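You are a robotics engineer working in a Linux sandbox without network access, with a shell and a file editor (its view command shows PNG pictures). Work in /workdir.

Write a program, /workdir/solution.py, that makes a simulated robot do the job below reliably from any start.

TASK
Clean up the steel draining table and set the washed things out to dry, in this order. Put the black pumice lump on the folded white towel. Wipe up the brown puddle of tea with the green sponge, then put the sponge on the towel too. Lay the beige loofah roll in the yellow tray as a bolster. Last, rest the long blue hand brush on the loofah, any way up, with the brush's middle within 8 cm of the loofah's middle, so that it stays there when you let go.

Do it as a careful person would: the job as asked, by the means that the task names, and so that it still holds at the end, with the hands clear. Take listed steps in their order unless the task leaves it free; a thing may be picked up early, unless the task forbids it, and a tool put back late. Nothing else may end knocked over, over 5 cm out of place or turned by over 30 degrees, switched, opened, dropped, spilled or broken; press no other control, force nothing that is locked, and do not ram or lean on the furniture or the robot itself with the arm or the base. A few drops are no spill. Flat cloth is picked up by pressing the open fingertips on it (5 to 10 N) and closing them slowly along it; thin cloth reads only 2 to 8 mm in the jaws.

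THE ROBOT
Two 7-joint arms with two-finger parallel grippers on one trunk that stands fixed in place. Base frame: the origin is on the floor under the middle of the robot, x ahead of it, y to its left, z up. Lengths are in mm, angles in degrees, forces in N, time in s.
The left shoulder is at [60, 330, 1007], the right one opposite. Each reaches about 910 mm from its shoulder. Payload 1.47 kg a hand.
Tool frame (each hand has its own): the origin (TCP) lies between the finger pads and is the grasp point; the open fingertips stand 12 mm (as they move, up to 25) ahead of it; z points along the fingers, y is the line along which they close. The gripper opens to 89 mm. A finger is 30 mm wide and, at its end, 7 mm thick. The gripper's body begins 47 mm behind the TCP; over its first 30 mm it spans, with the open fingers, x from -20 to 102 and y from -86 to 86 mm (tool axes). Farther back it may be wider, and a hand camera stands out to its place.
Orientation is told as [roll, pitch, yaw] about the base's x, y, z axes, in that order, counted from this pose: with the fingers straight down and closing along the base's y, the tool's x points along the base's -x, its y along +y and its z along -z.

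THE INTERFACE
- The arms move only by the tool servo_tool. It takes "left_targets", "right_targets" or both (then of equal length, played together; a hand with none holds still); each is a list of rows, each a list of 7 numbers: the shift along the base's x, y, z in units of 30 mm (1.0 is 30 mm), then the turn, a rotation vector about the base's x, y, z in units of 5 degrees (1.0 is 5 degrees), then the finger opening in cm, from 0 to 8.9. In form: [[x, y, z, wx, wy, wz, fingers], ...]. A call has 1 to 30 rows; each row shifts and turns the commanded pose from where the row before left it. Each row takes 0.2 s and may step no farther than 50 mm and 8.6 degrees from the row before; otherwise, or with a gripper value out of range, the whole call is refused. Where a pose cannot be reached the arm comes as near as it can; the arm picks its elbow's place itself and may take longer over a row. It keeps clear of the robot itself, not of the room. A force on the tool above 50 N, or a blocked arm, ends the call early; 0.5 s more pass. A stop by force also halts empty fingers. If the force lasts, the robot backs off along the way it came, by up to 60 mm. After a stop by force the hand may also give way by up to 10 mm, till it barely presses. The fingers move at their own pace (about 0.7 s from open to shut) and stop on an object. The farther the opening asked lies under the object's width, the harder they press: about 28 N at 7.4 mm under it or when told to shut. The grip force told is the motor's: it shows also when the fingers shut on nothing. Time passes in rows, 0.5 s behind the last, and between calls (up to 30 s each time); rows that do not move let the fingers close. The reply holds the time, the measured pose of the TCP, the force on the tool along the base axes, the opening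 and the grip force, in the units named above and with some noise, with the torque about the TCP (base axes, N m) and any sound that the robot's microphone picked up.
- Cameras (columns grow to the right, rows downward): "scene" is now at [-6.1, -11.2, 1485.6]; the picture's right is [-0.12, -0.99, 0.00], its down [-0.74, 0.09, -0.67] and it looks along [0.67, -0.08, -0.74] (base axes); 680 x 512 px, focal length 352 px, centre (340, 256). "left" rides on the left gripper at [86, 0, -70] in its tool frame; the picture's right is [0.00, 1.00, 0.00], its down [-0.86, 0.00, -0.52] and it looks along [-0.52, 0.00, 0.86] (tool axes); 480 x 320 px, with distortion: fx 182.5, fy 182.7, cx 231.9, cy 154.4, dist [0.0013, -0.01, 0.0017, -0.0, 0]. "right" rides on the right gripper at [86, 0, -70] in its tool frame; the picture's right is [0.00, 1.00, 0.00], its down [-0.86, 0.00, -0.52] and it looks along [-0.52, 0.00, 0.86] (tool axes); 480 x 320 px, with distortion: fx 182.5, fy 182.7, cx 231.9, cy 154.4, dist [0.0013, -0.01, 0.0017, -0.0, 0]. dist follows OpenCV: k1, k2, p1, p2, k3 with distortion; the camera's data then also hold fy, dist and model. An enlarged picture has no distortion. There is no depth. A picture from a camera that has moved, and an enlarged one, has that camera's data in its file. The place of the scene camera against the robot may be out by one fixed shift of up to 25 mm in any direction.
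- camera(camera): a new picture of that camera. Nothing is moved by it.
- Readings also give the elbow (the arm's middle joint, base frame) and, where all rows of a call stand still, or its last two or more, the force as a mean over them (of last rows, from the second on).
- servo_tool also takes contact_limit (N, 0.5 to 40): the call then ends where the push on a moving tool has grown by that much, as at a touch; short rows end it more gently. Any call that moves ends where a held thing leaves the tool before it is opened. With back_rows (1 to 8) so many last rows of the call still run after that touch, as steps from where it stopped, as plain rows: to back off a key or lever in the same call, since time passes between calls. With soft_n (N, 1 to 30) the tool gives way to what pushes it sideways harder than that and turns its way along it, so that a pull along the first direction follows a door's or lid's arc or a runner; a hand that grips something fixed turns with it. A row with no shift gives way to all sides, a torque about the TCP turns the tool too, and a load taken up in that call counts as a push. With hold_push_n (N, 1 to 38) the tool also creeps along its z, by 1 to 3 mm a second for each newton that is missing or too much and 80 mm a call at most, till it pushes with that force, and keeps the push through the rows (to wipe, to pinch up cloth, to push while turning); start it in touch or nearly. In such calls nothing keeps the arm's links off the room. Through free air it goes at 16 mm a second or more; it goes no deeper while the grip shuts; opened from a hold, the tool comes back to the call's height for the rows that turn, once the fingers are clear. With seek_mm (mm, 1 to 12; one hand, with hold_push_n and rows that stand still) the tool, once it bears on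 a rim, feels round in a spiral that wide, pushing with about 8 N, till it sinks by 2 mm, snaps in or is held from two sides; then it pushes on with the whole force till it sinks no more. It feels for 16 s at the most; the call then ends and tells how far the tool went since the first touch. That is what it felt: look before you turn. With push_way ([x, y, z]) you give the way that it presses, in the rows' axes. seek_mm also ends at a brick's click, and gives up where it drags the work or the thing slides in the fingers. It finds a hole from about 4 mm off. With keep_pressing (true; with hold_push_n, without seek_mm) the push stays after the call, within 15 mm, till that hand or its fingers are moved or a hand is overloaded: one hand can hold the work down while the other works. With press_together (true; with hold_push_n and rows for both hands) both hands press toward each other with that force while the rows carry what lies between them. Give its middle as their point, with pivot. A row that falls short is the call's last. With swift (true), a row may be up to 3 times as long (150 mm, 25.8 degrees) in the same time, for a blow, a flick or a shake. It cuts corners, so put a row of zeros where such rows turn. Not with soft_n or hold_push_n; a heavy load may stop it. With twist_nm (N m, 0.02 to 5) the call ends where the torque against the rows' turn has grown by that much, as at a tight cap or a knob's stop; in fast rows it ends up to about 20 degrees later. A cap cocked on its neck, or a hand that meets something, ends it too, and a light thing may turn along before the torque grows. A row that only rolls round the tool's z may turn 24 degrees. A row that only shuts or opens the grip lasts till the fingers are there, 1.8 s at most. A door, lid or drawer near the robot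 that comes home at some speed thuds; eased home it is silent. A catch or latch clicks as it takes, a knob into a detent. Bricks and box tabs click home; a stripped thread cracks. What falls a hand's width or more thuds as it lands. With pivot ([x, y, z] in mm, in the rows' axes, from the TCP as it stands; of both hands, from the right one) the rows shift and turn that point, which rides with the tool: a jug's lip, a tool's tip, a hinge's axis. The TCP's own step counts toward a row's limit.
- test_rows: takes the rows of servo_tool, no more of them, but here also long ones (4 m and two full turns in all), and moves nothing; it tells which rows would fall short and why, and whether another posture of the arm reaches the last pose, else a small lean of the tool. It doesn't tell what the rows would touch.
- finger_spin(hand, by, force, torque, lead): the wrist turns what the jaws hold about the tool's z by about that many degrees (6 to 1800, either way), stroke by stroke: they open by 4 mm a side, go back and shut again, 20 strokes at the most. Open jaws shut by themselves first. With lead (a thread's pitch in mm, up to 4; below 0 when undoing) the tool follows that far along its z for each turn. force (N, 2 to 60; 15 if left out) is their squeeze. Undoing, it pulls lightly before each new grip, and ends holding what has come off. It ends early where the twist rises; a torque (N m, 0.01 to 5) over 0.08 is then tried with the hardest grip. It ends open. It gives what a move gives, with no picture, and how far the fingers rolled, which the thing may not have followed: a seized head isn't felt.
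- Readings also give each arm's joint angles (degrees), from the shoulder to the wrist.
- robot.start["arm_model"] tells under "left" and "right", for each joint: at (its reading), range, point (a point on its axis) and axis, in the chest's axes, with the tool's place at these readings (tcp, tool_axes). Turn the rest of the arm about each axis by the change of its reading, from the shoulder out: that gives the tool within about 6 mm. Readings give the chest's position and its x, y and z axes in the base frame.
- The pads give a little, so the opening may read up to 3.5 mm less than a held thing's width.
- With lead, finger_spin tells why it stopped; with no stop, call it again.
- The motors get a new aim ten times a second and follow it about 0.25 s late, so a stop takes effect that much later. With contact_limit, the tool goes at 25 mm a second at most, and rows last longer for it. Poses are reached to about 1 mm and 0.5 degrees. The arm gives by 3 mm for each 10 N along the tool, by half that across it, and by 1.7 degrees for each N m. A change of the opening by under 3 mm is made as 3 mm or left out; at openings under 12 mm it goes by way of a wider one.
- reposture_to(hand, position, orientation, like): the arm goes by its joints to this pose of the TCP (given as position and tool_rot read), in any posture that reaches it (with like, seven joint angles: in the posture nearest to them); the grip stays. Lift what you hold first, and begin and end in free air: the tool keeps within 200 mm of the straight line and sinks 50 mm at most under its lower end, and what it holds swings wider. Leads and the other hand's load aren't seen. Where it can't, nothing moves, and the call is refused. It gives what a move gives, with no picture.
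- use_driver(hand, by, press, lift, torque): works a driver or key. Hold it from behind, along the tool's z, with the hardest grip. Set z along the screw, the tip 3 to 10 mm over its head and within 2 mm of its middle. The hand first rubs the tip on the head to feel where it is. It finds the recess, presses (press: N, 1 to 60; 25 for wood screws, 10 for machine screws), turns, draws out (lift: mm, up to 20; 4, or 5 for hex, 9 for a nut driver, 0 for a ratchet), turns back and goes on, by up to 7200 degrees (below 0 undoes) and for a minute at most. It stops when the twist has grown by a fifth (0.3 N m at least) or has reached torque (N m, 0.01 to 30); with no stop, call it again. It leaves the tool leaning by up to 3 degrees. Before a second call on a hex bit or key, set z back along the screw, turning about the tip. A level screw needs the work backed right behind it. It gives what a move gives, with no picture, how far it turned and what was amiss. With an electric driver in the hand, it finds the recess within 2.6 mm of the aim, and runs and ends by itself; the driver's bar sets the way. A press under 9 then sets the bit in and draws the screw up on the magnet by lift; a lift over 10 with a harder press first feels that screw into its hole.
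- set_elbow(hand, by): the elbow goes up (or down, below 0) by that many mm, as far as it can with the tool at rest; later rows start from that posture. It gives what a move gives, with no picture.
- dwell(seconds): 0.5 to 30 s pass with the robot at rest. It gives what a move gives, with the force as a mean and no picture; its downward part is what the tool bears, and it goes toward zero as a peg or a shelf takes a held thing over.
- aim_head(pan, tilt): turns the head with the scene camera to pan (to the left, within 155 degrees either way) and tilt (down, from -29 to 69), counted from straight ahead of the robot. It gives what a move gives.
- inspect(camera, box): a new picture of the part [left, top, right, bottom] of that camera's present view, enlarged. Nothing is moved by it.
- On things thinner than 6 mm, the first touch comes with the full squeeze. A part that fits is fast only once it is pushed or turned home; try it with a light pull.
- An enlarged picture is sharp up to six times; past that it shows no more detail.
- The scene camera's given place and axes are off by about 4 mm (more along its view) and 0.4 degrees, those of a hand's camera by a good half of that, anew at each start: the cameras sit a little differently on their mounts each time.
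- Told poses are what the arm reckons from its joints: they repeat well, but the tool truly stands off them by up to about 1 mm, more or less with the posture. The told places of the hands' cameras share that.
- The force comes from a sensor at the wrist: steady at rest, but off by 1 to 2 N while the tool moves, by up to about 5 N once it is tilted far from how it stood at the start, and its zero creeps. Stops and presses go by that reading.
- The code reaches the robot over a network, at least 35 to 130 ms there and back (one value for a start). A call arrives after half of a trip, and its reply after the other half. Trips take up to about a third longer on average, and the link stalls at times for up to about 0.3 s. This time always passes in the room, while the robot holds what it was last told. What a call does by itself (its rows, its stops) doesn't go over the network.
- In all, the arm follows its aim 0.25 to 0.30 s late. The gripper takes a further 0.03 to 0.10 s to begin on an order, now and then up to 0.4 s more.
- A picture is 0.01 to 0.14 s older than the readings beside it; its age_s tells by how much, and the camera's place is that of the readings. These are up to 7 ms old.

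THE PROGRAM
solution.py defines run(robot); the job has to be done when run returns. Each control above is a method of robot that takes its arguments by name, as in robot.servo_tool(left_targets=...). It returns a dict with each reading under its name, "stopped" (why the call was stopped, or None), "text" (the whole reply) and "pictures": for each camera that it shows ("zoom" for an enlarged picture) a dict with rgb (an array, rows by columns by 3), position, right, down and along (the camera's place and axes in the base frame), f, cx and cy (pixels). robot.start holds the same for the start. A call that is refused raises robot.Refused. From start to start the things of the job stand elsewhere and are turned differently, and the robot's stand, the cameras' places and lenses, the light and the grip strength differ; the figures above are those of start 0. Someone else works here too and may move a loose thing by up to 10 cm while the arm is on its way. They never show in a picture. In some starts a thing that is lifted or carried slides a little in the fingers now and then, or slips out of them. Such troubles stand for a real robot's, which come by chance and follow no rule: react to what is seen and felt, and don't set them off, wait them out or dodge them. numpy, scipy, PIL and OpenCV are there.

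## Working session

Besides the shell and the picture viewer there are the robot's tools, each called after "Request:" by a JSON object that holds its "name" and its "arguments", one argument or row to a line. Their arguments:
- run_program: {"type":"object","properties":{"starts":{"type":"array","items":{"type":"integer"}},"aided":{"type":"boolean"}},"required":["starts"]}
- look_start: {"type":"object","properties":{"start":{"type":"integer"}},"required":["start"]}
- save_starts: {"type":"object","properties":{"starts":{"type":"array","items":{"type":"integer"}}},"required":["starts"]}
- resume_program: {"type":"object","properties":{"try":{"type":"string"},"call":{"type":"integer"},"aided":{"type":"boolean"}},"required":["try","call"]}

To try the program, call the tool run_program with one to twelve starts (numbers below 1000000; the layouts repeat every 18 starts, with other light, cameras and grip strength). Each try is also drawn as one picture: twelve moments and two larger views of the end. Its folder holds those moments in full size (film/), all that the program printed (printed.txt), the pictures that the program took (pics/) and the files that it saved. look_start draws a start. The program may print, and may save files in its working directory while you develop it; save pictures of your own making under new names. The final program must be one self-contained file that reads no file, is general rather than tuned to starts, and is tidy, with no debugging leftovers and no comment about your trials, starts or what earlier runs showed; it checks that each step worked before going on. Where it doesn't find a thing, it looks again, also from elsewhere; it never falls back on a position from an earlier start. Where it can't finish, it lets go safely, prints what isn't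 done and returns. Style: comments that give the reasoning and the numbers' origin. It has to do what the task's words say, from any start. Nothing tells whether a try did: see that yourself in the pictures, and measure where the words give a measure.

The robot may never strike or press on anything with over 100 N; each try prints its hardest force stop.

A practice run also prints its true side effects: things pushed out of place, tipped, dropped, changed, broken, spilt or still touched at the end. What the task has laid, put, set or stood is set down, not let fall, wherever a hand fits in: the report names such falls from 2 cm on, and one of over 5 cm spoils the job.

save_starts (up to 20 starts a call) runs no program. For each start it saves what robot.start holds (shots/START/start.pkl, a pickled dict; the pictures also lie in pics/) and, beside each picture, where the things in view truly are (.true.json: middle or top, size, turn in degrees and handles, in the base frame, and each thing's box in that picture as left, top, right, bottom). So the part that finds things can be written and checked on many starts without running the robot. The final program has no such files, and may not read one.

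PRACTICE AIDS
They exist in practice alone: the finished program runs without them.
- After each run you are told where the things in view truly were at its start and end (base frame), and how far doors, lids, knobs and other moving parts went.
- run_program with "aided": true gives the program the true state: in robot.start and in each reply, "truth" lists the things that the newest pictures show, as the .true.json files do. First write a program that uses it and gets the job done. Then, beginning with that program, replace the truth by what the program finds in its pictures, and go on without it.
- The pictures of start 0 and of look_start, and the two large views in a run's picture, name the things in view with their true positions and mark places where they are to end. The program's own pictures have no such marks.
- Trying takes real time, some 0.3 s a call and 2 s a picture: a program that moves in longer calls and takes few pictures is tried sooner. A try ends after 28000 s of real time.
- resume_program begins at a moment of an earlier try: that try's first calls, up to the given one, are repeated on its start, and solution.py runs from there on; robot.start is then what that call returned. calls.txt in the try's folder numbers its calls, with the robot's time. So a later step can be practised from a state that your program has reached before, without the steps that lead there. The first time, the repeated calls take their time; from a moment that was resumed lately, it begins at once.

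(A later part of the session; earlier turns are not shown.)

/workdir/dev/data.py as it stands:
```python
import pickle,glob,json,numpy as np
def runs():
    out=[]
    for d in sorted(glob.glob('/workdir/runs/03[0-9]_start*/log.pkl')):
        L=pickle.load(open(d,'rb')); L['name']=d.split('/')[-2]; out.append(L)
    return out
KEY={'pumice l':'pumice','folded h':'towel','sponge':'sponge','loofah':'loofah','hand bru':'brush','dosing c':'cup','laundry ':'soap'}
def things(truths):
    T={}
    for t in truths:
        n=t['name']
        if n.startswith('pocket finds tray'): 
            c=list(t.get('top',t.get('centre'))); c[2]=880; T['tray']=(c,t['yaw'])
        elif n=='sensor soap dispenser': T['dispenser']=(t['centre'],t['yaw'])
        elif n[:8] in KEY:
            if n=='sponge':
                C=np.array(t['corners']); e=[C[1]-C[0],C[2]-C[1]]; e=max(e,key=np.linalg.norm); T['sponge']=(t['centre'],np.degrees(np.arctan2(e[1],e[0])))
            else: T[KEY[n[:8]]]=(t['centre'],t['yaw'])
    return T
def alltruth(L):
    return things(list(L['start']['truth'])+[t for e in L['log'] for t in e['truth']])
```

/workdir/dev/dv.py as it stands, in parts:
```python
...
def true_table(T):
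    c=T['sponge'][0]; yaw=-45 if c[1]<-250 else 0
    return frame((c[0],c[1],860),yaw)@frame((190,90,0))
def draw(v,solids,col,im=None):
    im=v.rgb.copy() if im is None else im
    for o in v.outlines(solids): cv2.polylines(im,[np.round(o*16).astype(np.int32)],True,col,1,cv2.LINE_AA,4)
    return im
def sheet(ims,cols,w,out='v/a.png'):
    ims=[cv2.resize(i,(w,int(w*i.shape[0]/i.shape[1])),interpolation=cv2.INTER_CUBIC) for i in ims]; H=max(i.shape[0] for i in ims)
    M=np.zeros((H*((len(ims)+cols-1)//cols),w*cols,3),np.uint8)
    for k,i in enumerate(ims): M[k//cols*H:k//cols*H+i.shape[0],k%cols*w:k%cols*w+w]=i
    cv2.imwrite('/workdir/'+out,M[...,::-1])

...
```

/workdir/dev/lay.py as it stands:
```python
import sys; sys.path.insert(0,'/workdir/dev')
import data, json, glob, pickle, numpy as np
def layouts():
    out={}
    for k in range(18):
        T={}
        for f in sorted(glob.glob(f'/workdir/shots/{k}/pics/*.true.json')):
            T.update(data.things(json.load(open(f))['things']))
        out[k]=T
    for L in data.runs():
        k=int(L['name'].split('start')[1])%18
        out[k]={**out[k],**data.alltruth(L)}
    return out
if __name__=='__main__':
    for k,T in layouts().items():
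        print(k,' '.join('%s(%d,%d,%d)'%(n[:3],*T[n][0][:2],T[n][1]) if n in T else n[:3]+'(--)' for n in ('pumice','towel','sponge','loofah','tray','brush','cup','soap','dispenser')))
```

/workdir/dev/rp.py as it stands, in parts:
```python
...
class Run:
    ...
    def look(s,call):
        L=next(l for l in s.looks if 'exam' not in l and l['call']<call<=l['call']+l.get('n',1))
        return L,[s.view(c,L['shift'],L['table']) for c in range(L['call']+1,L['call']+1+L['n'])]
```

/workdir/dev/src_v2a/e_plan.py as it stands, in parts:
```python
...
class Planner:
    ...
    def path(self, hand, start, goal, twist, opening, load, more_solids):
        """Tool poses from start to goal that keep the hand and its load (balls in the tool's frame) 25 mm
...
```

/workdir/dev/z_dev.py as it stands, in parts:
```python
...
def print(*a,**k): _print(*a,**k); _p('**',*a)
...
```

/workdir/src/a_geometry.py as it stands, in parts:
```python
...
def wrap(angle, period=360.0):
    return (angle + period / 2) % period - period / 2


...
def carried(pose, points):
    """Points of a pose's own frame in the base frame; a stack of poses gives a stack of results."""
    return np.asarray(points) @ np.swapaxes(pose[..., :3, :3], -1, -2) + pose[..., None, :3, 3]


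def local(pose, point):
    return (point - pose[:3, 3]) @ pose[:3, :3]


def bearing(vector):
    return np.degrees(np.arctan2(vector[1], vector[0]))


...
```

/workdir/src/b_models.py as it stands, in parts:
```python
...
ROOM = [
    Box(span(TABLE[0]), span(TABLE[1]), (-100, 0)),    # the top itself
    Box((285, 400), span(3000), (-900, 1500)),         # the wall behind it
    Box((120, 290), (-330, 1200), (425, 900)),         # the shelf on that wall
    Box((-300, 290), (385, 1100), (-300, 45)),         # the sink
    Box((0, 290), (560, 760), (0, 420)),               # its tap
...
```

Request:
{"name": "run_program", "arguments": {
  "starts": [1001,2002,3003,4004,5005,6006,7007,8008,9009,10010,11011,12012]
}}

```text
start 1001: the program ran to its end; ended at 256 s after 123 calls; force stops 0; side effects: none; picture: runs/045_start1001/film.png
truly, at the start (base frame, mm): pumice lump middle [479.0, 115.0, 874.0], turned 56.0 degrees; folded hand towel middle [645.0, -307.0, 887.0], turned 166.0 degrees; sponge middle [500.0, -120.0, 876.0]; loofah middle [646.0, 272.0, 891.0], turned 85.0 degrees; pocket finds tray inside top [667.0, 55.0, 864.0], turned -167.0 degrees; hand brush middle [820.0, -120.0, 899.0], turned 180.0 degrees; dosing cup middle [555.0, 250.0, 888.0], turned 180.0 degrees
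truly, at the end (base frame, mm): pumice lump middle [595.0, -296.0, 929.0], turned -3.0 degrees; folded hand towel middle [645.0, -307.0, 887.0], turned 166.0 degrees; sponge middle [687.0, -323.0, 931.0]; loofah middle [667.0, 51.0, 895.0], turned -167.0 degrees; hand brush middle [691.0, 57.0, 954.0], turned -167.0 degrees; dosing cup middle [555.0, 250.0, 888.0], turned 180.0 degrees
truly, parts that move: sensor soap dispenser pump rod slides from 0 (shut) to 13 (open) mm: -0 at the start, -0 to -0 on the way, -0 at the end; sensor soap dispenser power button slides from 0 (shut) to 3 (open) mm: -0 at the start, -0 to -0 on the way, -0 at the end; cold tap turns from 0 (shut) to 85 (open) degrees: -0 at the start, -0 to -0 on the way, -0 at the end; tap spout turns from 0 (shut) to 60 (open) degrees: 0 at the start, 0 to 0 on the way, 0 at the end
All done.
cpu 38 s, sim 256 s, 123 calls

start 2002: the program ran to its end; ended at 263 s after 124 calls; force stops 0; side effects: none; picture: runs/045_start2002/film.png
truly, at the start (base frame, mm): pumice lump middle [558.0, 207.0, 874.0], turned 62.0 degrees; folded hand towel middle [643.0, -240.0, 887.0], turned 7.0 degrees; sponge middle [550.0, -70.0, 876.0]; loofah middle [720.0, 241.0, 891.0], turned 81.0 degrees; pocket finds tray inside top [747.0, 50.0, 864.0], turned -4.0 degrees; hand brush middle [804.0, -82.0, 899.0], turned 8.0 degrees; dosing cup middle [599.0, 300.0, 888.0], turned 180.0 degrees
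truly, at the end (base frame, mm): pumice lump middle [688.0, -233.0, 929.0], turned 7.0 degrees; folded hand towel middle [643.0, -240.0, 887.0], turned 7.0 degrees; sponge middle [592.0, -245.0, 931.0]; loofah middle [751.0, 50.0, 895.0], turned -5.0 degrees; hand brush middle [728.0, 53.0, 954.0], turned -4.0 degrees; dosing cup middle [599.0, 300.0, 888.0], turned 180.0 degrees
truly, parts that move: sensor soap dispenser pump rod slides from 0 (shut) to 13 (open) mm: -0 at the start, -0 to -0 on the way, -0 at the end; sensor soap dispenser power button slides from 0 (shut) to 3 (open) mm: -0 at the start, -0 to -0 on the way, -0 at the end
All done.
cpu 42 s, sim 263 s, 124 calls

start 3003: the program ran to its end; ended at 263 s after 126 calls; force stops 0; side effects: none; picture: runs/045_start3003/film.png
truly, at the start (base frame, mm): pumice lump middle [462.0, 276.0, 874.0], turned -135.0 degrees; folded hand towel middle [716.0, -231.0, 887.0], turned 177.0 degrees; sponge middle [500.0, -70.0, 876.0]; loofah middle [696.0, 230.0, 891.0], turned 180.0 degrees; pocket finds tray inside top [705.0, 112.0, 864.0], turned 179.0 degrees; hand brush middle [807.0, -70.0, 899.0], turned 180.0 degrees; dosing cup middle [542.0, 300.0, 888.0], turned 180.0 degrees
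truly, at the end (base frame, mm): pumice lump middle [666.0, -230.0, 929.0], turned -167.0 degrees; folded hand towel middle [716.0, -231.0, 887.0], turned 177.0 degrees; sponge middle [759.0, -239.0, 931.0]; loofah middle [704.0, 110.0, 895.0], turned 177.0 degrees; hand brush middle [729.0, 110.0, 954.0], turned 177.0 degrees; dosing cup middle [542.0, 300.0, 888.0], turned 180.0 degrees
truly, parts that move: sensor soap dispenser pump rod slides from 0 (shut) to 13 (open) mm: -0 at the start, -0 to -0 on the way, -0 at the end; sensor soap dispenser power button slides from 0 (shut) to 3 (open) mm: -0 at the start, -0 to -0 on the way, -0 at the end
All done.
cpu 42 s, sim 263 s, 126 calls

start 4004: the program ran to its end; ended at 251 s after 120 calls; force stops 0; side effects: none; picture: runs/045_start4004/film.png
truly, at the start (base frame, mm): pumice lump middle [554.0, 175.0, 874.0], turned 89.0 degrees; folded hand towel middle [612.0, -250.0, 887.0], turned 180.0 degrees; sponge middle [500.0, -70.0, 876.0]; loofah middle [654.0, 328.0, 891.0], turned 79.0 degrees; pocket finds tray inside top [678.0, 52.0, 864.0], turned -12.0 degrees; hand brush middle [778.0, -113.0, 899.0], turned 179.0 degrees; dosing cup middle [558.0, 300.0, 888.0], turned 180.0 degrees
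truly, at the end (base frame, mm): pumice lump middle [647.0, -255.0, 929.0], turned -4.0 degrees; folded hand towel middle [612.0, -250.0, 887.0], turned 180.0 degrees; sponge middle [554.0, -251.0, 931.0]; loofah middle [676.0, 52.0, 895.0], turned -13.0 degrees; hand brush middle [699.0, 47.0, 954.0], turned 168.0 degrees; dosing cup middle [558.0, 300.0, 888.0], turned 180.0 degrees
truly, parts that move: sensor soap dispenser pump rod slides from 0 (shut) to 13 (open) mm: -0 at the start, -0 to -0 on the way, -0 at the end; sensor soap dispenser power button slides from 0 (shut) to 3 (open) mm: -0 at the start, -0 to -0 on the way, -0 at the end; cold tap turns from 0 (shut) to 85 (open) degrees: -0 at the start, -0 to -0 on the way, -0 at the end; tap spout turns from 0 (shut) to 60 (open) degrees: 0 at the start, 0 to 0 on the way, 0 at the end
All done.
cpu 42 s, sim 250 s, 120 calls

start 5005: the program ran to its end; ended at 271 s after 128 calls; force stops 0; side effects: none; picture: runs/045_start5005/film.png
truly, at the start (base frame, mm): pumice lump middle [438.0, 420.0, 874.0], turned -66.0 degrees; folded hand towel middle [570.0, -200.0, 887.0], turned 180.0 degrees; sponge middle [500.0, -20.0, 876.0]; loofah middle [638.0, 357.0, 891.0], turned 65.0 degrees; pocket finds tray inside top [689.0, 123.0, 864.0], turned -96.0 degrees; hand brush middle [852.0, -143.0, 899.0], turned -116.0 degrees; dosing cup middle [516.0, 350.0, 888.0], turned 180.0 degrees; pocket finds tray middle [689.0, 123.0, 880.0], turned -96.0 degrees
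truly, at the end (base frame, mm): pumice lump middle [514.0, -202.0, 929.0], turned 135.0 degrees; folded hand towel middle [570.0, -200.0, 887.0], turned 180.0 degrees; sponge middle [612.0, -209.0, 931.0]; loofah middle [688.0, 127.0, 895.0], turned -88.0 degrees; pocket finds tray inside top [689.0, 123.0, 864.0], turned -95.0 degrees; hand brush middle [689.0, 99.0, 954.0], turned 93.0 degrees; dosing cup middle [516.0, 350.0, 888.0], turned 180.0 degrees
truly, parts that move: sensor soap dispenser pump rod slides from 0 (shut) to 13 (open) mm: -0 at the start, -0 to -0 on the way, -0 at the end; sensor soap dispenser power button slides from 0 (shut) to 3 (open) mm: -0 at the start, -0 to -0 on the way, -0 at the end; cold tap turns from 0 (shut) to 85 (open) degrees: -0 at the start, -0 to -0 on the way, -0 at the end; fuse box cover turns from 0 (shut) to 110 (open) degrees: 0 at the start, 0 to 0 on the way, 0 at the end
All done.
cpu 42 s, sim 271 s, 128 calls

start 6006: the program ran to its end; ended at 260 s after 123 calls; force stops 0; side effects: none; picture: runs/045_start6006/film.png
truly, at the start (base frame, mm): pumice lump middle [444.0, 264.0, 874.0], turned 44.0 degrees; folded hand towel middle [677.0, -280.0, 887.0], turned -89.0 degrees; sponge middle [500.0, -120.0, 876.0]; loofah middle [655.0, 255.0, 891.0], turned 74.0 degrees; pocket finds tray inside top [706.0, 22.0, 864.0], turned -10.0 degrees; hand brush middle [806.0, -120.0, 899.0], turned 180.0 degrees; dosing cup middle [541.0, 250.0, 888.0], turned 180.0 degrees; pocket finds tray middle [706.0, 22.0, 880.0], turned -10.0 degrees
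truly, at the end (base frame, mm): pumice lump middle [682.0, -323.0, 929.0], turned 1.0 degrees; folded hand towel middle [677.0, -280.0, 887.0], turned -89.0 degrees; sponge middle [684.0, -227.0, 931.0]; loofah middle [707.0, 22.0, 895.0], turned -11.0 degrees; hand brush middle [729.0, 17.0, 954.0], turned 169.0 degrees; dosing cup middle [541.0, 250.0, 888.0], turned 180.0 degrees
truly, parts that move: sensor soap dispenser pump rod slides from 0 (shut) to 13 (open) mm: -0 at the start, -0 to -0 on the way, -0 at the end; sensor soap dispenser power button slides from 0 (shut) to 3 (open) mm: -0 at the start, -0 to -0 on the way, -0 at the end; cold tap turns from 0 (shut) to 85 (open) degrees: -0 at the start, -0 to -0 on the way, -0 at the end
All done.
cpu 40 s, sim 260 s, 123 calls

start 7007: the program ran to its end; ended at 297 s after 148 calls; force stops 0; side effects: none; picture: runs/045_start7007/film.png
truly, at the start (base frame, mm): pumice lump middle [560.0, 232.0, 874.0], turned -18.0 degrees; folded hand towel middle [611.0, -250.0, 887.0], turned 180.0 degrees; sponge middle [500.0, -70.0, 876.0]; loofah middle [711.0, 230.0, 891.0], turned 180.0 degrees; pocket finds tray inside top [736.0, 67.0, 864.0], turned 1.0 degrees; hand brush middle [831.0, -101.0, 899.0], turned -172.0 degrees; dosing cup middle [557.0, 300.0, 888.0], turned 180.0 degrees
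truly, at the end (base frame, mm): pumice lump middle [569.0, -257.0, 929.0], turned 14.0 degrees; folded hand towel middle [611.0, -250.0, 887.0], turned 180.0 degrees; sponge middle [660.0, -259.0, 931.0]; loofah middle [740.0, 70.0, 895.0], turned 179.0 degrees; hand brush middle [764.0, 70.0, 954.0], turned 178.0 degrees; dosing cup middle [557.0, 300.0, 888.0], turned 180.0 degrees
truly, parts that move: sensor soap dispenser pump rod slides from 0 (shut) to 13 (open) mm: -0 at the start, -0 to -0 on the way, -0 at the end; sensor soap dispenser power button slides from 0 (shut) to 3 (open) mm: -0 at the start, -0 to -0 on the way, -0 at the end
All done.
cpu 43 s, sim 297 s, 148 calls

start 8008: the program ran to its end; ended at 446 s after 210 calls; force stops 0; side effects: none; picture: runs/045_start8008/film.png
truly, at the start (base frame, mm): pumice lump middle [516.0, 121.0, 874.0], turned -173.0 degrees; folded hand towel middle [702.0, -298.0, 887.0], turned -180.0 degrees; sponge middle [550.0, -120.0, 876.0]; loofah middle [762.0, 180.0, 891.0], turned 180.0 degrees; pocket finds tray inside top [721.0, 12.0, 864.0], turned -178.0 degrees; hand brush middle [873.0, -120.0, 899.0], turned 180.0 degrees; dosing cup middle [608.0, 250.0, 888.0], turned 180.0 degrees
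truly, at the end (base frame, mm): pumice lump middle [652.0, -294.0, 929.0], turned -178.0 degrees; folded hand towel middle [702.0, -298.0, 887.0], turned -180.0 degrees; sponge middle [747.0, -299.0, 931.0]; loofah middle [722.0, 10.0, 895.0], turned -180.0 degrees; hand brush middle [747.0, 11.0, 954.0], turned -178.0 degrees; dosing cup middle [608.0, 250.0, 888.0], turned 180.0 degrees
truly, parts that move: sensor soap dispenser pump rod slides from 0 (shut) to 13 (open) mm: -0 at the start, -0 to -0 on the way, -0 at the end; sensor soap dispenser power button slides from 0 (shut) to 3 (open) mm: -0 at the start, -0 to -0 on the way, -0 at the end
Giving up after too many tries.
Not done: wipe up the tea.
cpu 57 s, sim 446 s, 210 calls

start 9009: the program ran to its end; ended at 276 s after 132 calls; force stops 0; side effects: none; picture: runs/045_start9009/film.png
truly, at the start (base frame, mm): pumice lump middle [547.0, 166.0, 874.0], turned -37.0 degrees; folded hand towel middle [643.0, -270.0, 887.0], turned -164.0 degrees; sponge middle [500.0, -70.0, 876.0]; loofah middle [699.0, 258.0, 891.0], turned -73.0 degrees; pocket finds tray inside top [709.0, 50.0, 864.0], turned 180.0 degrees; hand brush middle [814.0, -70.0, 899.0], turned 180.0 degrees; dosing cup middle [549.0, 300.0, 888.0], turned 180.0 degrees
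truly, at the end (base frame, mm): pumice lump middle [690.0, -259.0, 929.0], turned 0.0 degrees; folded hand towel middle [643.0, -270.0, 887.0], turned -164.0 degrees; sponge middle [593.0, -284.0, 931.0]; loofah middle [710.0, 54.0, 895.0], turned 0.0 degrees; hand brush middle [744.0, 52.0, 952.0], turned -180.0 degrees; dosing cup middle [549.0, 300.0, 888.0], turned 180.0 degrees
truly, parts that move: sensor soap dispenser pump rod slides from 0 (shut) to 13 (open) mm: -0 at the start, -0 to -0 on the way, -0 at the end; sensor soap dispenser power button slides from 0 (shut) to 3 (open) mm: -0 at the start, -0 to -0 on the way, -0 at the end; cold tap turns from 0 (shut) to 85 (open) degrees: -0 at the start, -0 to -0 on the way, -0 at the end; tap spout turns from 0 (shut) to 60 (open) degrees: 0 at the start, 0 to 0 on the way, 0 at the end
All done.
cpu 40 s, sim 276 s, 132 calls

start 10010: the program ran to its end; ended at 257 s after 121 calls; force stops 0; side effects: none; picture: runs/045_start10010/film.png
truly, at the start (base frame, mm): pumice lump middle [560.0, 173.0, 874.0], turned 102.0 degrees; folded hand towel middle [741.0, -306.0, 887.0], turned -21.0 degrees; sponge middle [500.0, -120.0, 876.0]; loofah middle [685.0, 183.0, 891.0], turned 175.0 degrees; pocket finds tray inside top [713.0, 18.0, 864.0], turned -5.0 degrees; hand brush middle [788.0, -129.0, 899.0], turned 1.0 degrees; dosing cup middle [563.0, 250.0, 888.0], turned 180.0 degrees; pocket finds tray middle [713.0, 18.0, 880.0], turned -5.0 degrees
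truly, at the end (base frame, mm): pumice lump middle [701.0, -285.0, 929.0], turned 18.0 degrees; folded hand towel middle [741.0, -306.0, 887.0], turned -21.0 degrees; sponge middle [790.0, -321.0, 931.0]; loofah middle [711.0, 19.0, 895.0], turned 173.0 degrees; hand brush middle [695.0, 20.0, 954.0], turned -6.0 degrees; dosing cup middle [563.0, 250.0, 888.0], turned 180.0 degrees
truly, parts that move: sensor soap dispenser pump rod slides from 0 (shut) to 13 (open) mm: -0 at the start, -0 to -0 on the way, -0 at the end; sensor soap dispenser power button slides from 0 (shut) to 3 (open) mm: -0 at the start, -0 to -0 on the way, -0 at the end
All done.
cpu 42 s, sim 257 s, 121 calls

start 11011: the program ran to its end; ended at 304 s after 146 calls; force stops 0; side effects: none; picture: runs/045_start11011/film.png
truly, at the start (base frame, mm): pumice lump middle [444.0, 289.0, 874.0], turned -61.0 degrees; folded hand towel middle [570.0, -250.0, 887.0], turned 180.0 degrees; sponge middle [500.0, -70.0, 876.0]; loofah middle [664.0, 321.0, 891.0], turned 77.0 degrees; pocket finds tray inside top [660.0, 80.0, 864.0], turned -90.0 degrees; hand brush middle [781.0, -70.0, 899.0], turned 180.0 degrees; dosing cup middle [516.0, 300.0, 888.0], turned 180.0 degrees
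truly, at the end (base frame, mm): pumice lump middle [619.0, -256.0, 929.0], turned -170.0 degrees; folded hand towel middle [570.0, -250.0, 887.0], turned 180.0 degrees; sponge middle [523.0, -251.0, 931.0]; loofah middle [660.0, 78.0, 895.0], turned -90.0 degrees; pocket finds tray inside top [660.0, 80.0, 864.0], turned -90.0 degrees; hand brush middle [660.0, 61.0, 954.0], turned 91.0 degrees; dosing cup middle [516.0, 300.0, 888.0], turned 180.0 degrees
truly, parts that move: sensor soap dispenser pump rod slides from 0 (shut) to 13 (open) mm: -0 at the start, -0 to -0 on the way, -0 at the end; sensor soap dispenser power button slides from 0 (shut) to 3 (open) mm: -0 at the start, -0 to -0 on the way, -0 at the end; cold tap turns from 0 (shut) to 85 (open) degrees: -0 at the start, -0 to -0 on the way, -0 at the end
All done.
cpu 52 s, sim 304 s, 146 calls

start 12012: the program ran to its end; ended at 267 s after 124 calls; force stops 0; side effects: none; picture: runs/045_start12012/film.png
truly, at the start (base frame, mm): pumice lump middle [593.0, 107.0, 874.0], turned 120.0 degrees; folded hand towel middle [687.0, -247.0, 887.0], turned -172.0 degrees; sponge middle [500.0, -70.0, 876.0]; loofah middle [681.0, 296.0, 891.0], turned 72.0 degrees; pocket finds tray inside top [712.0, 80.0, 864.0], turned -90.0 degrees; hand brush middle [754.0, -92.0, 899.0], turned 6.0 degrees; dosing cup middle [568.0, 300.0, 888.0], turned 180.0 degrees
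truly, at the end (base frame, mm): pumice lump middle [640.0, -256.0, 929.0], turned 177.0 degrees; folded hand towel middle [687.0, -247.0, 887.0], turned -172.0 degrees; sponge middle [733.0, -247.0, 931.0]; loofah middle [713.0, 86.0, 895.0], turned -83.0 degrees; pocket finds tray inside top [712.0, 80.0, 864.0], turned -90.0 degrees; hand brush middle [711.0, 109.0, 954.0], turned -83.0 degrees; dosing cup middle [568.0, 300.0, 888.0], turned 180.0 degrees
truly, parts that move: sensor soap dispenser power button slides from 0 (shut) to 3 (open) mm: -0 at the start, -0 to -0 on the way, -0 at the end; sensor soap dispenser pump rod slides from 0 (shut) to 13 (open) mm: -0 at the start, -0 to -0 on the way, -0 at the end; cold tap turns from 0 (shut) to 85 (open) degrees: -0 at the start, -0 to -0 on the way, -0 at the end
All done.
cpu 42 s, sim 267 s, 124 calls
```

```bash
cd /workdir; grep -H -E "slid|EXAM|UNFOLD|PRESS|STOP" runs/045_*/trace.txt | sed 's/runs.045_start//; s/.trace.txt//'; grep -E "tea|touch" runs/045_start8008/trace.txt | cut -c1-200; cat dev/wet.py dev/t23.py; python3 dev/wet.py $(ls runs | grep ^045)
```

```text
5005:[116 244.7]   slid 0.0 mm 4.0 deg
[  9  21.5]   tea [(838, -269, -149), (962, -191, 47)]
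[ 23  50.5]   touch gap 1.5
[ 40  85.8]   touch gap 7.0
[ 45  96.0]   touch gap 7.2
[ 50 109.5]   touch gap 7.2
[ 55 120.3]   tea [(261, -270, -160)]
[ 60 131.3]   touch gap 6.7
[ 65 141.4]   touch gap 6.5
[ 70 155.0]   touch gap 7.0
[ 75 165.9]   tea [(259, -270, -159)]
[ 80 176.9]   touch gap 7.0
[ 85 187.0]   touch gap 7.2
[ 90 200.3]   touch gap 7.4
[ 95 211.2]   tea [(267, -270, -157)]
[100 222.2]   touch gap 6.5
[105 232.4]   touch gap 7.2
[110 246.1]   touch gap 7.1
[115 257.0]   tea [(266, -270, -157)]
[120 267.6]   touch gap 7.1
[125 277.8]   touch gap 6.9
[130 291.3]   touch gap 7.9
[135 302.1]   tea [(261, -270, -160)]
[141 312.8]   touch gap 8.5
[161 351.3]   touch gap -1.0
[203 431.3]   touch gap -1.8
[210 446.1] ** Not done: wipe up the tea.
# the enlarged pictures taken after each wipe, beside the survey's picture of the same place
exec(open('/workdir/dev/rp.py').read())
ims=[]
for n in sys.argv[1:]:
    r=Run(n); calls=[int(l[1:4]) for l in open(r.dir+'/trace.txt') if ' tea ' in l and '**' not in l]
    for c in calls[:2]+calls[-1:]:
        L=[l for l in r.looks if l['call']<=c][-1]; v=r.view(c,L['shift'],L['table']); w=World(L['table']); w.poses=L['after']
        im=v.rgb.copy()
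        for p in w.tea(v)[0]:
            cv2.polylines(im,[cv2.convexHull(v.project(p).astype(np.int32))],True,(255,0,0),1)
        ims.append(im)
sheet(ims,3,420)
exec(open('/workdir/dev/rp.py').read())
import pickle
def cases():
    out=[]
    for d in sorted(glob.glob('/workdir/runs/04[0-2]_*'))+sorted(glob.glob('/workdir/runs/039*')):
        r=Run(os.path.basename(d)); calls=[int(l[1:4]) for l in open(r.dir+'/trace.txt') if ' tea ' in l and '**' not in l]
        for k,c in enumerate(calls[:4]):
            L=[l for l in r.looks if l['call']<=c][-1]; out.append((os.path.basename(d),c,k==0,r.view(c,L['shift'],L['table']),L))
    r0=Run('042_start57'); L=[l for l in r0.looks if l['call']<=54][-1]; r=Run('043_start57')
    for k,c in enumerate(r.pics): 
        f,cam,p,st,_=r.pics[c]; p=dict(p); p['rgb']=np.array(Image.open(r.dir+'/pics/'+f).convert('RGB'))
        v=mkview(cam,p,st,L['shift']); v.set_table(L['table']); out.append(('exp',k,k<8,v,L))
    return out
if __name__=='__main__':
  for n,c,true,v,L in cases():
    w=World(L['table']); w.poses=L['after']; res=[]
    steps = [np.arange(-size / 2 + 8, size / 2 - 8, 2.0) for size in TABLE]
    grid = carried(w.table, np.stack(np.meshgrid(*steps, [0.0], indexing="ij"), -1)[:, :, 0])
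    light=cv2.remap(v.light,v.project(grid).astype(np.float32),None,cv2.INTER_LINEAR)
    P,bare=w.tea(v)
    for p in P[:4]:
        ij=np.round((local(w.table,p)[:,:2]+TABLE/2-8)/2).astype(int); m=np.zeros(light.shape,np.uint8); m[tuple(ij.T)]=1
        k=np.ones((7,7),np.uint8); ring=(cv2.dilate(m,k)>0)&(m==0); inner=(m>0)&(cv2.erode(m,k)==0)
        res.append('%d:%.2f'%(len(p),np.median(light[ring])-np.median(light[inner])))
    print(n,c,'TRUE' if true else 'dry ',*res)
```

View /workdir/v/a.png

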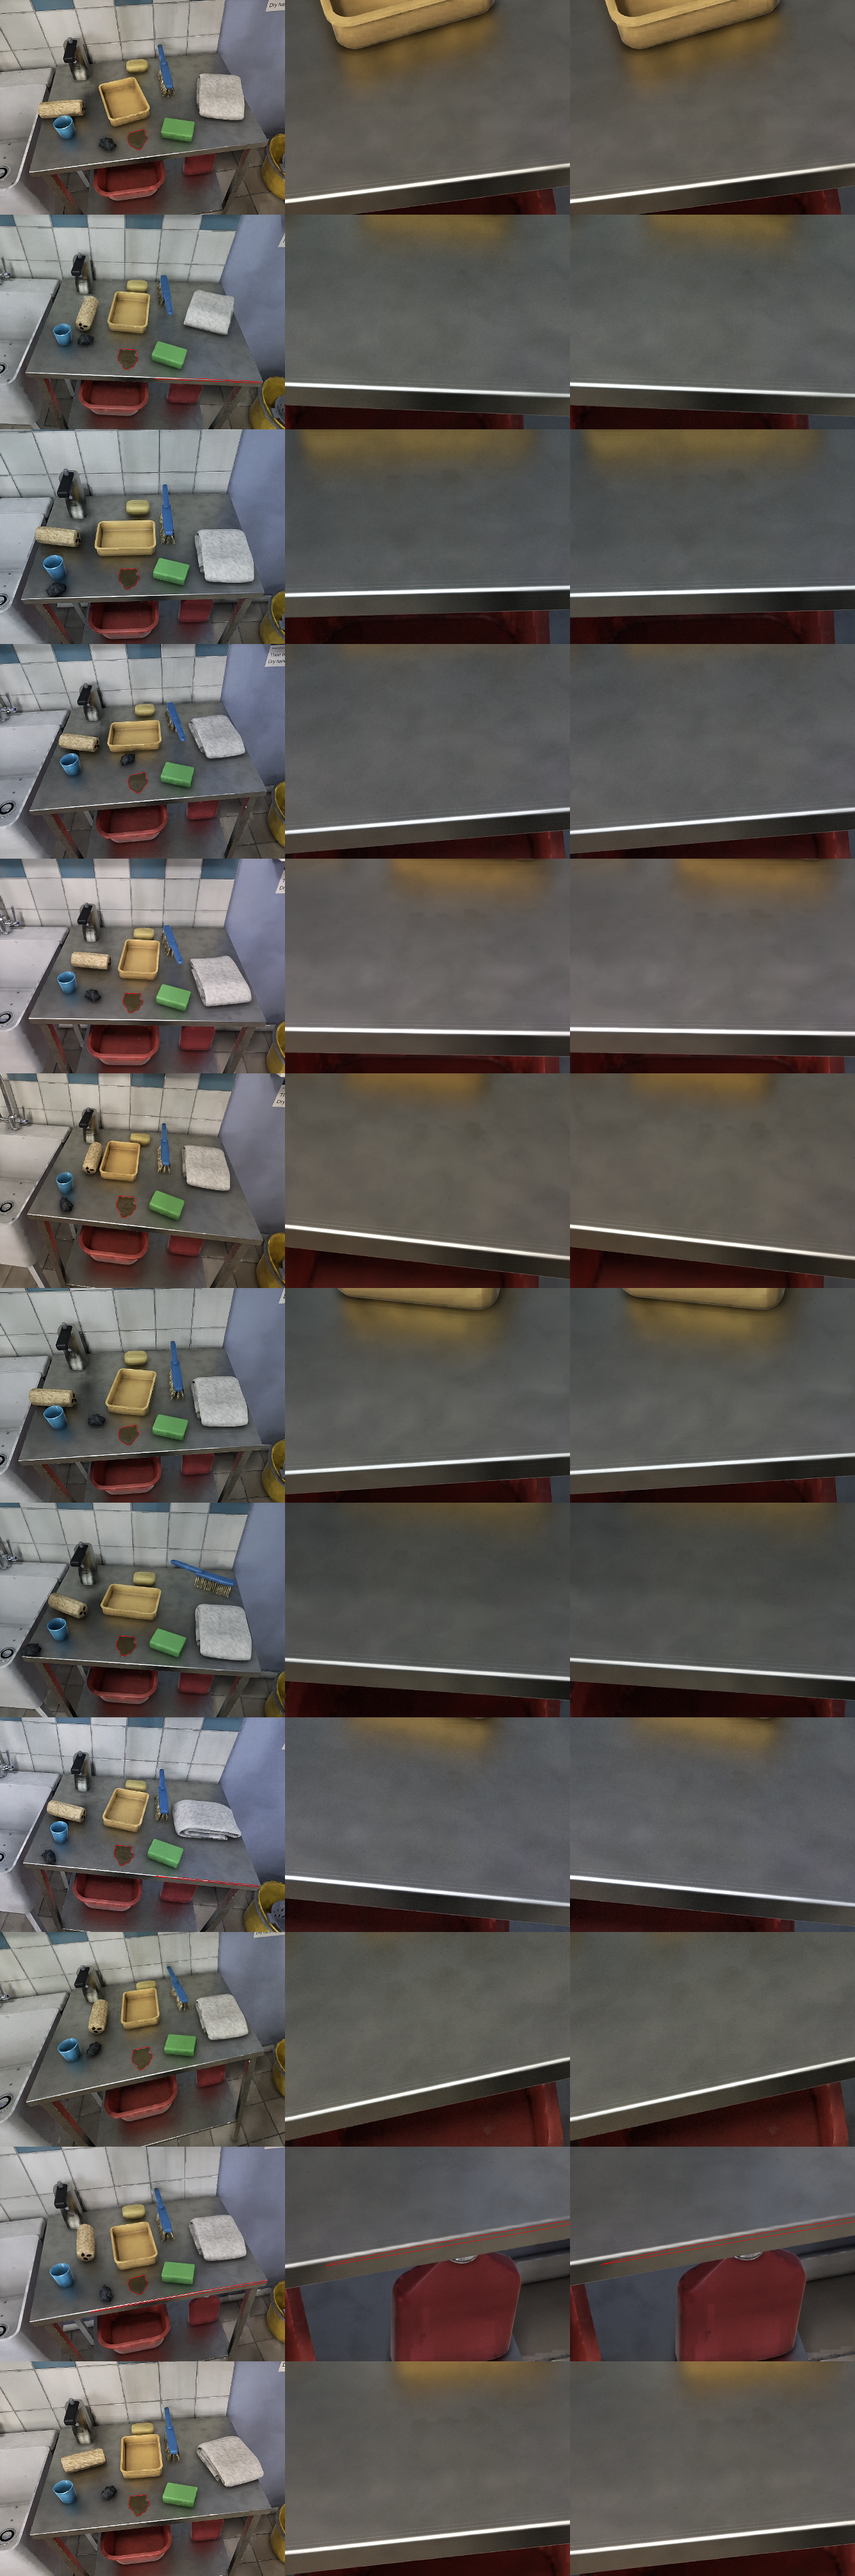

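```bash
cd /workdir && cat > dev/t32.py <<'EOF'
# table estimate against the truth (the sponge always starts at (-190,-90) on it)
exec(open('/workdir/dev/rp.py').read())
import lay
LY=lay.layouts(); E=[]
for d in sorted(glob.glob('/workdir/runs/04[0-9]_*')):
    n=os.path.basename(d)
    if n.startswith('043'): continue
    r=Run(n); W=true_table(LY[int(n.split('start')[1])%18]); T=r.looks[0]['table']
    e=local(W,T[:3,3])[:2]; E.append((*e,wrap(bearing(T[:3,0])-bearing(W[:3,0])))); print(n.split('start')[1],np.round(E[-1]).astype(int).tolist(),end='; ')
print(); print(np.mean(E,0).round(1),np.std(E,0).round(1))
EOF
python3 dev/t32.py; python3 - <<'EOF'
exec(open('/workdir/dev/rp.py').read())
import lay
LY=lay.layouts(); ims=[]
for n in ('045_start8008','045_start6006','045_start10010','045_start4004'):
    r=Run(n); L=r.looks[0]; _,V=r.look(L['call']+1); v=V[0]; W=true_table(LY[int(n.split('start')[1])%18])
    im=draw(v,[carried(L['table'],ROOM[0].skin*(1,1,0))],(255,0,0)); draw(v,[carried(W,ROOM[0].skin*(1,1,0))],(0,255,0),im); ims.append(im)
sheet(ims,2,760)
EOF
```

```text
10 [4, -1, 0]; 14 [2, 3, 0]; 2 [2, 3, 0]; 36 [1, 3, 0]; 41 [6, 2, 0]; 49 [4, -3, 0]; 64 [4, 1, 0]; 55 [3, 2, 0]; 57 [1, 6, 0]; 58 [4, 0, 0]; 60 [-2, 3, 0]; 61 [2, 6, 1]; 62 [-1, 2, 0]; 63 [3, 9, 0]; 65 [-2, -4, 0]; 66 [-2, 3, 0]; 69 [0, 3, 0]; 70 [7, 2, 0]; 71 [7, 3, 0]; 72 [2, 3, 0]; 73 [1, 2, 0]; 74 [8, 0, 0]; 75 [5, 7, 0]; 77 [1, 6, 0]; 81 [0, 2, 0]; 82 [4, 9, 0]; 83 [6, 2, 0]; 85 [2, -2, 0]; 86 [2, 7, 0]; 87 [-1, -2, 0]; 88 [5, 4, 0]; 1001 [0, 1, 0]; 10010 [-1, 1, 0]; 11011 [3, 0, 0]; 12012 [0, -1, 0]; 2002 [2, 3, 0]; 3003 [-2, 0, 0]; 4004 [3, 2, 0]; 5005 [6, -1, 0]; 6006 [-2, 1, 0]; 7007 [9, -2, 0]; 8008 [0, 1, 0]; 9009 [4, 4, 0]; 
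[2.3 2.1 0. ] [2.8 2.9 0.4]
```

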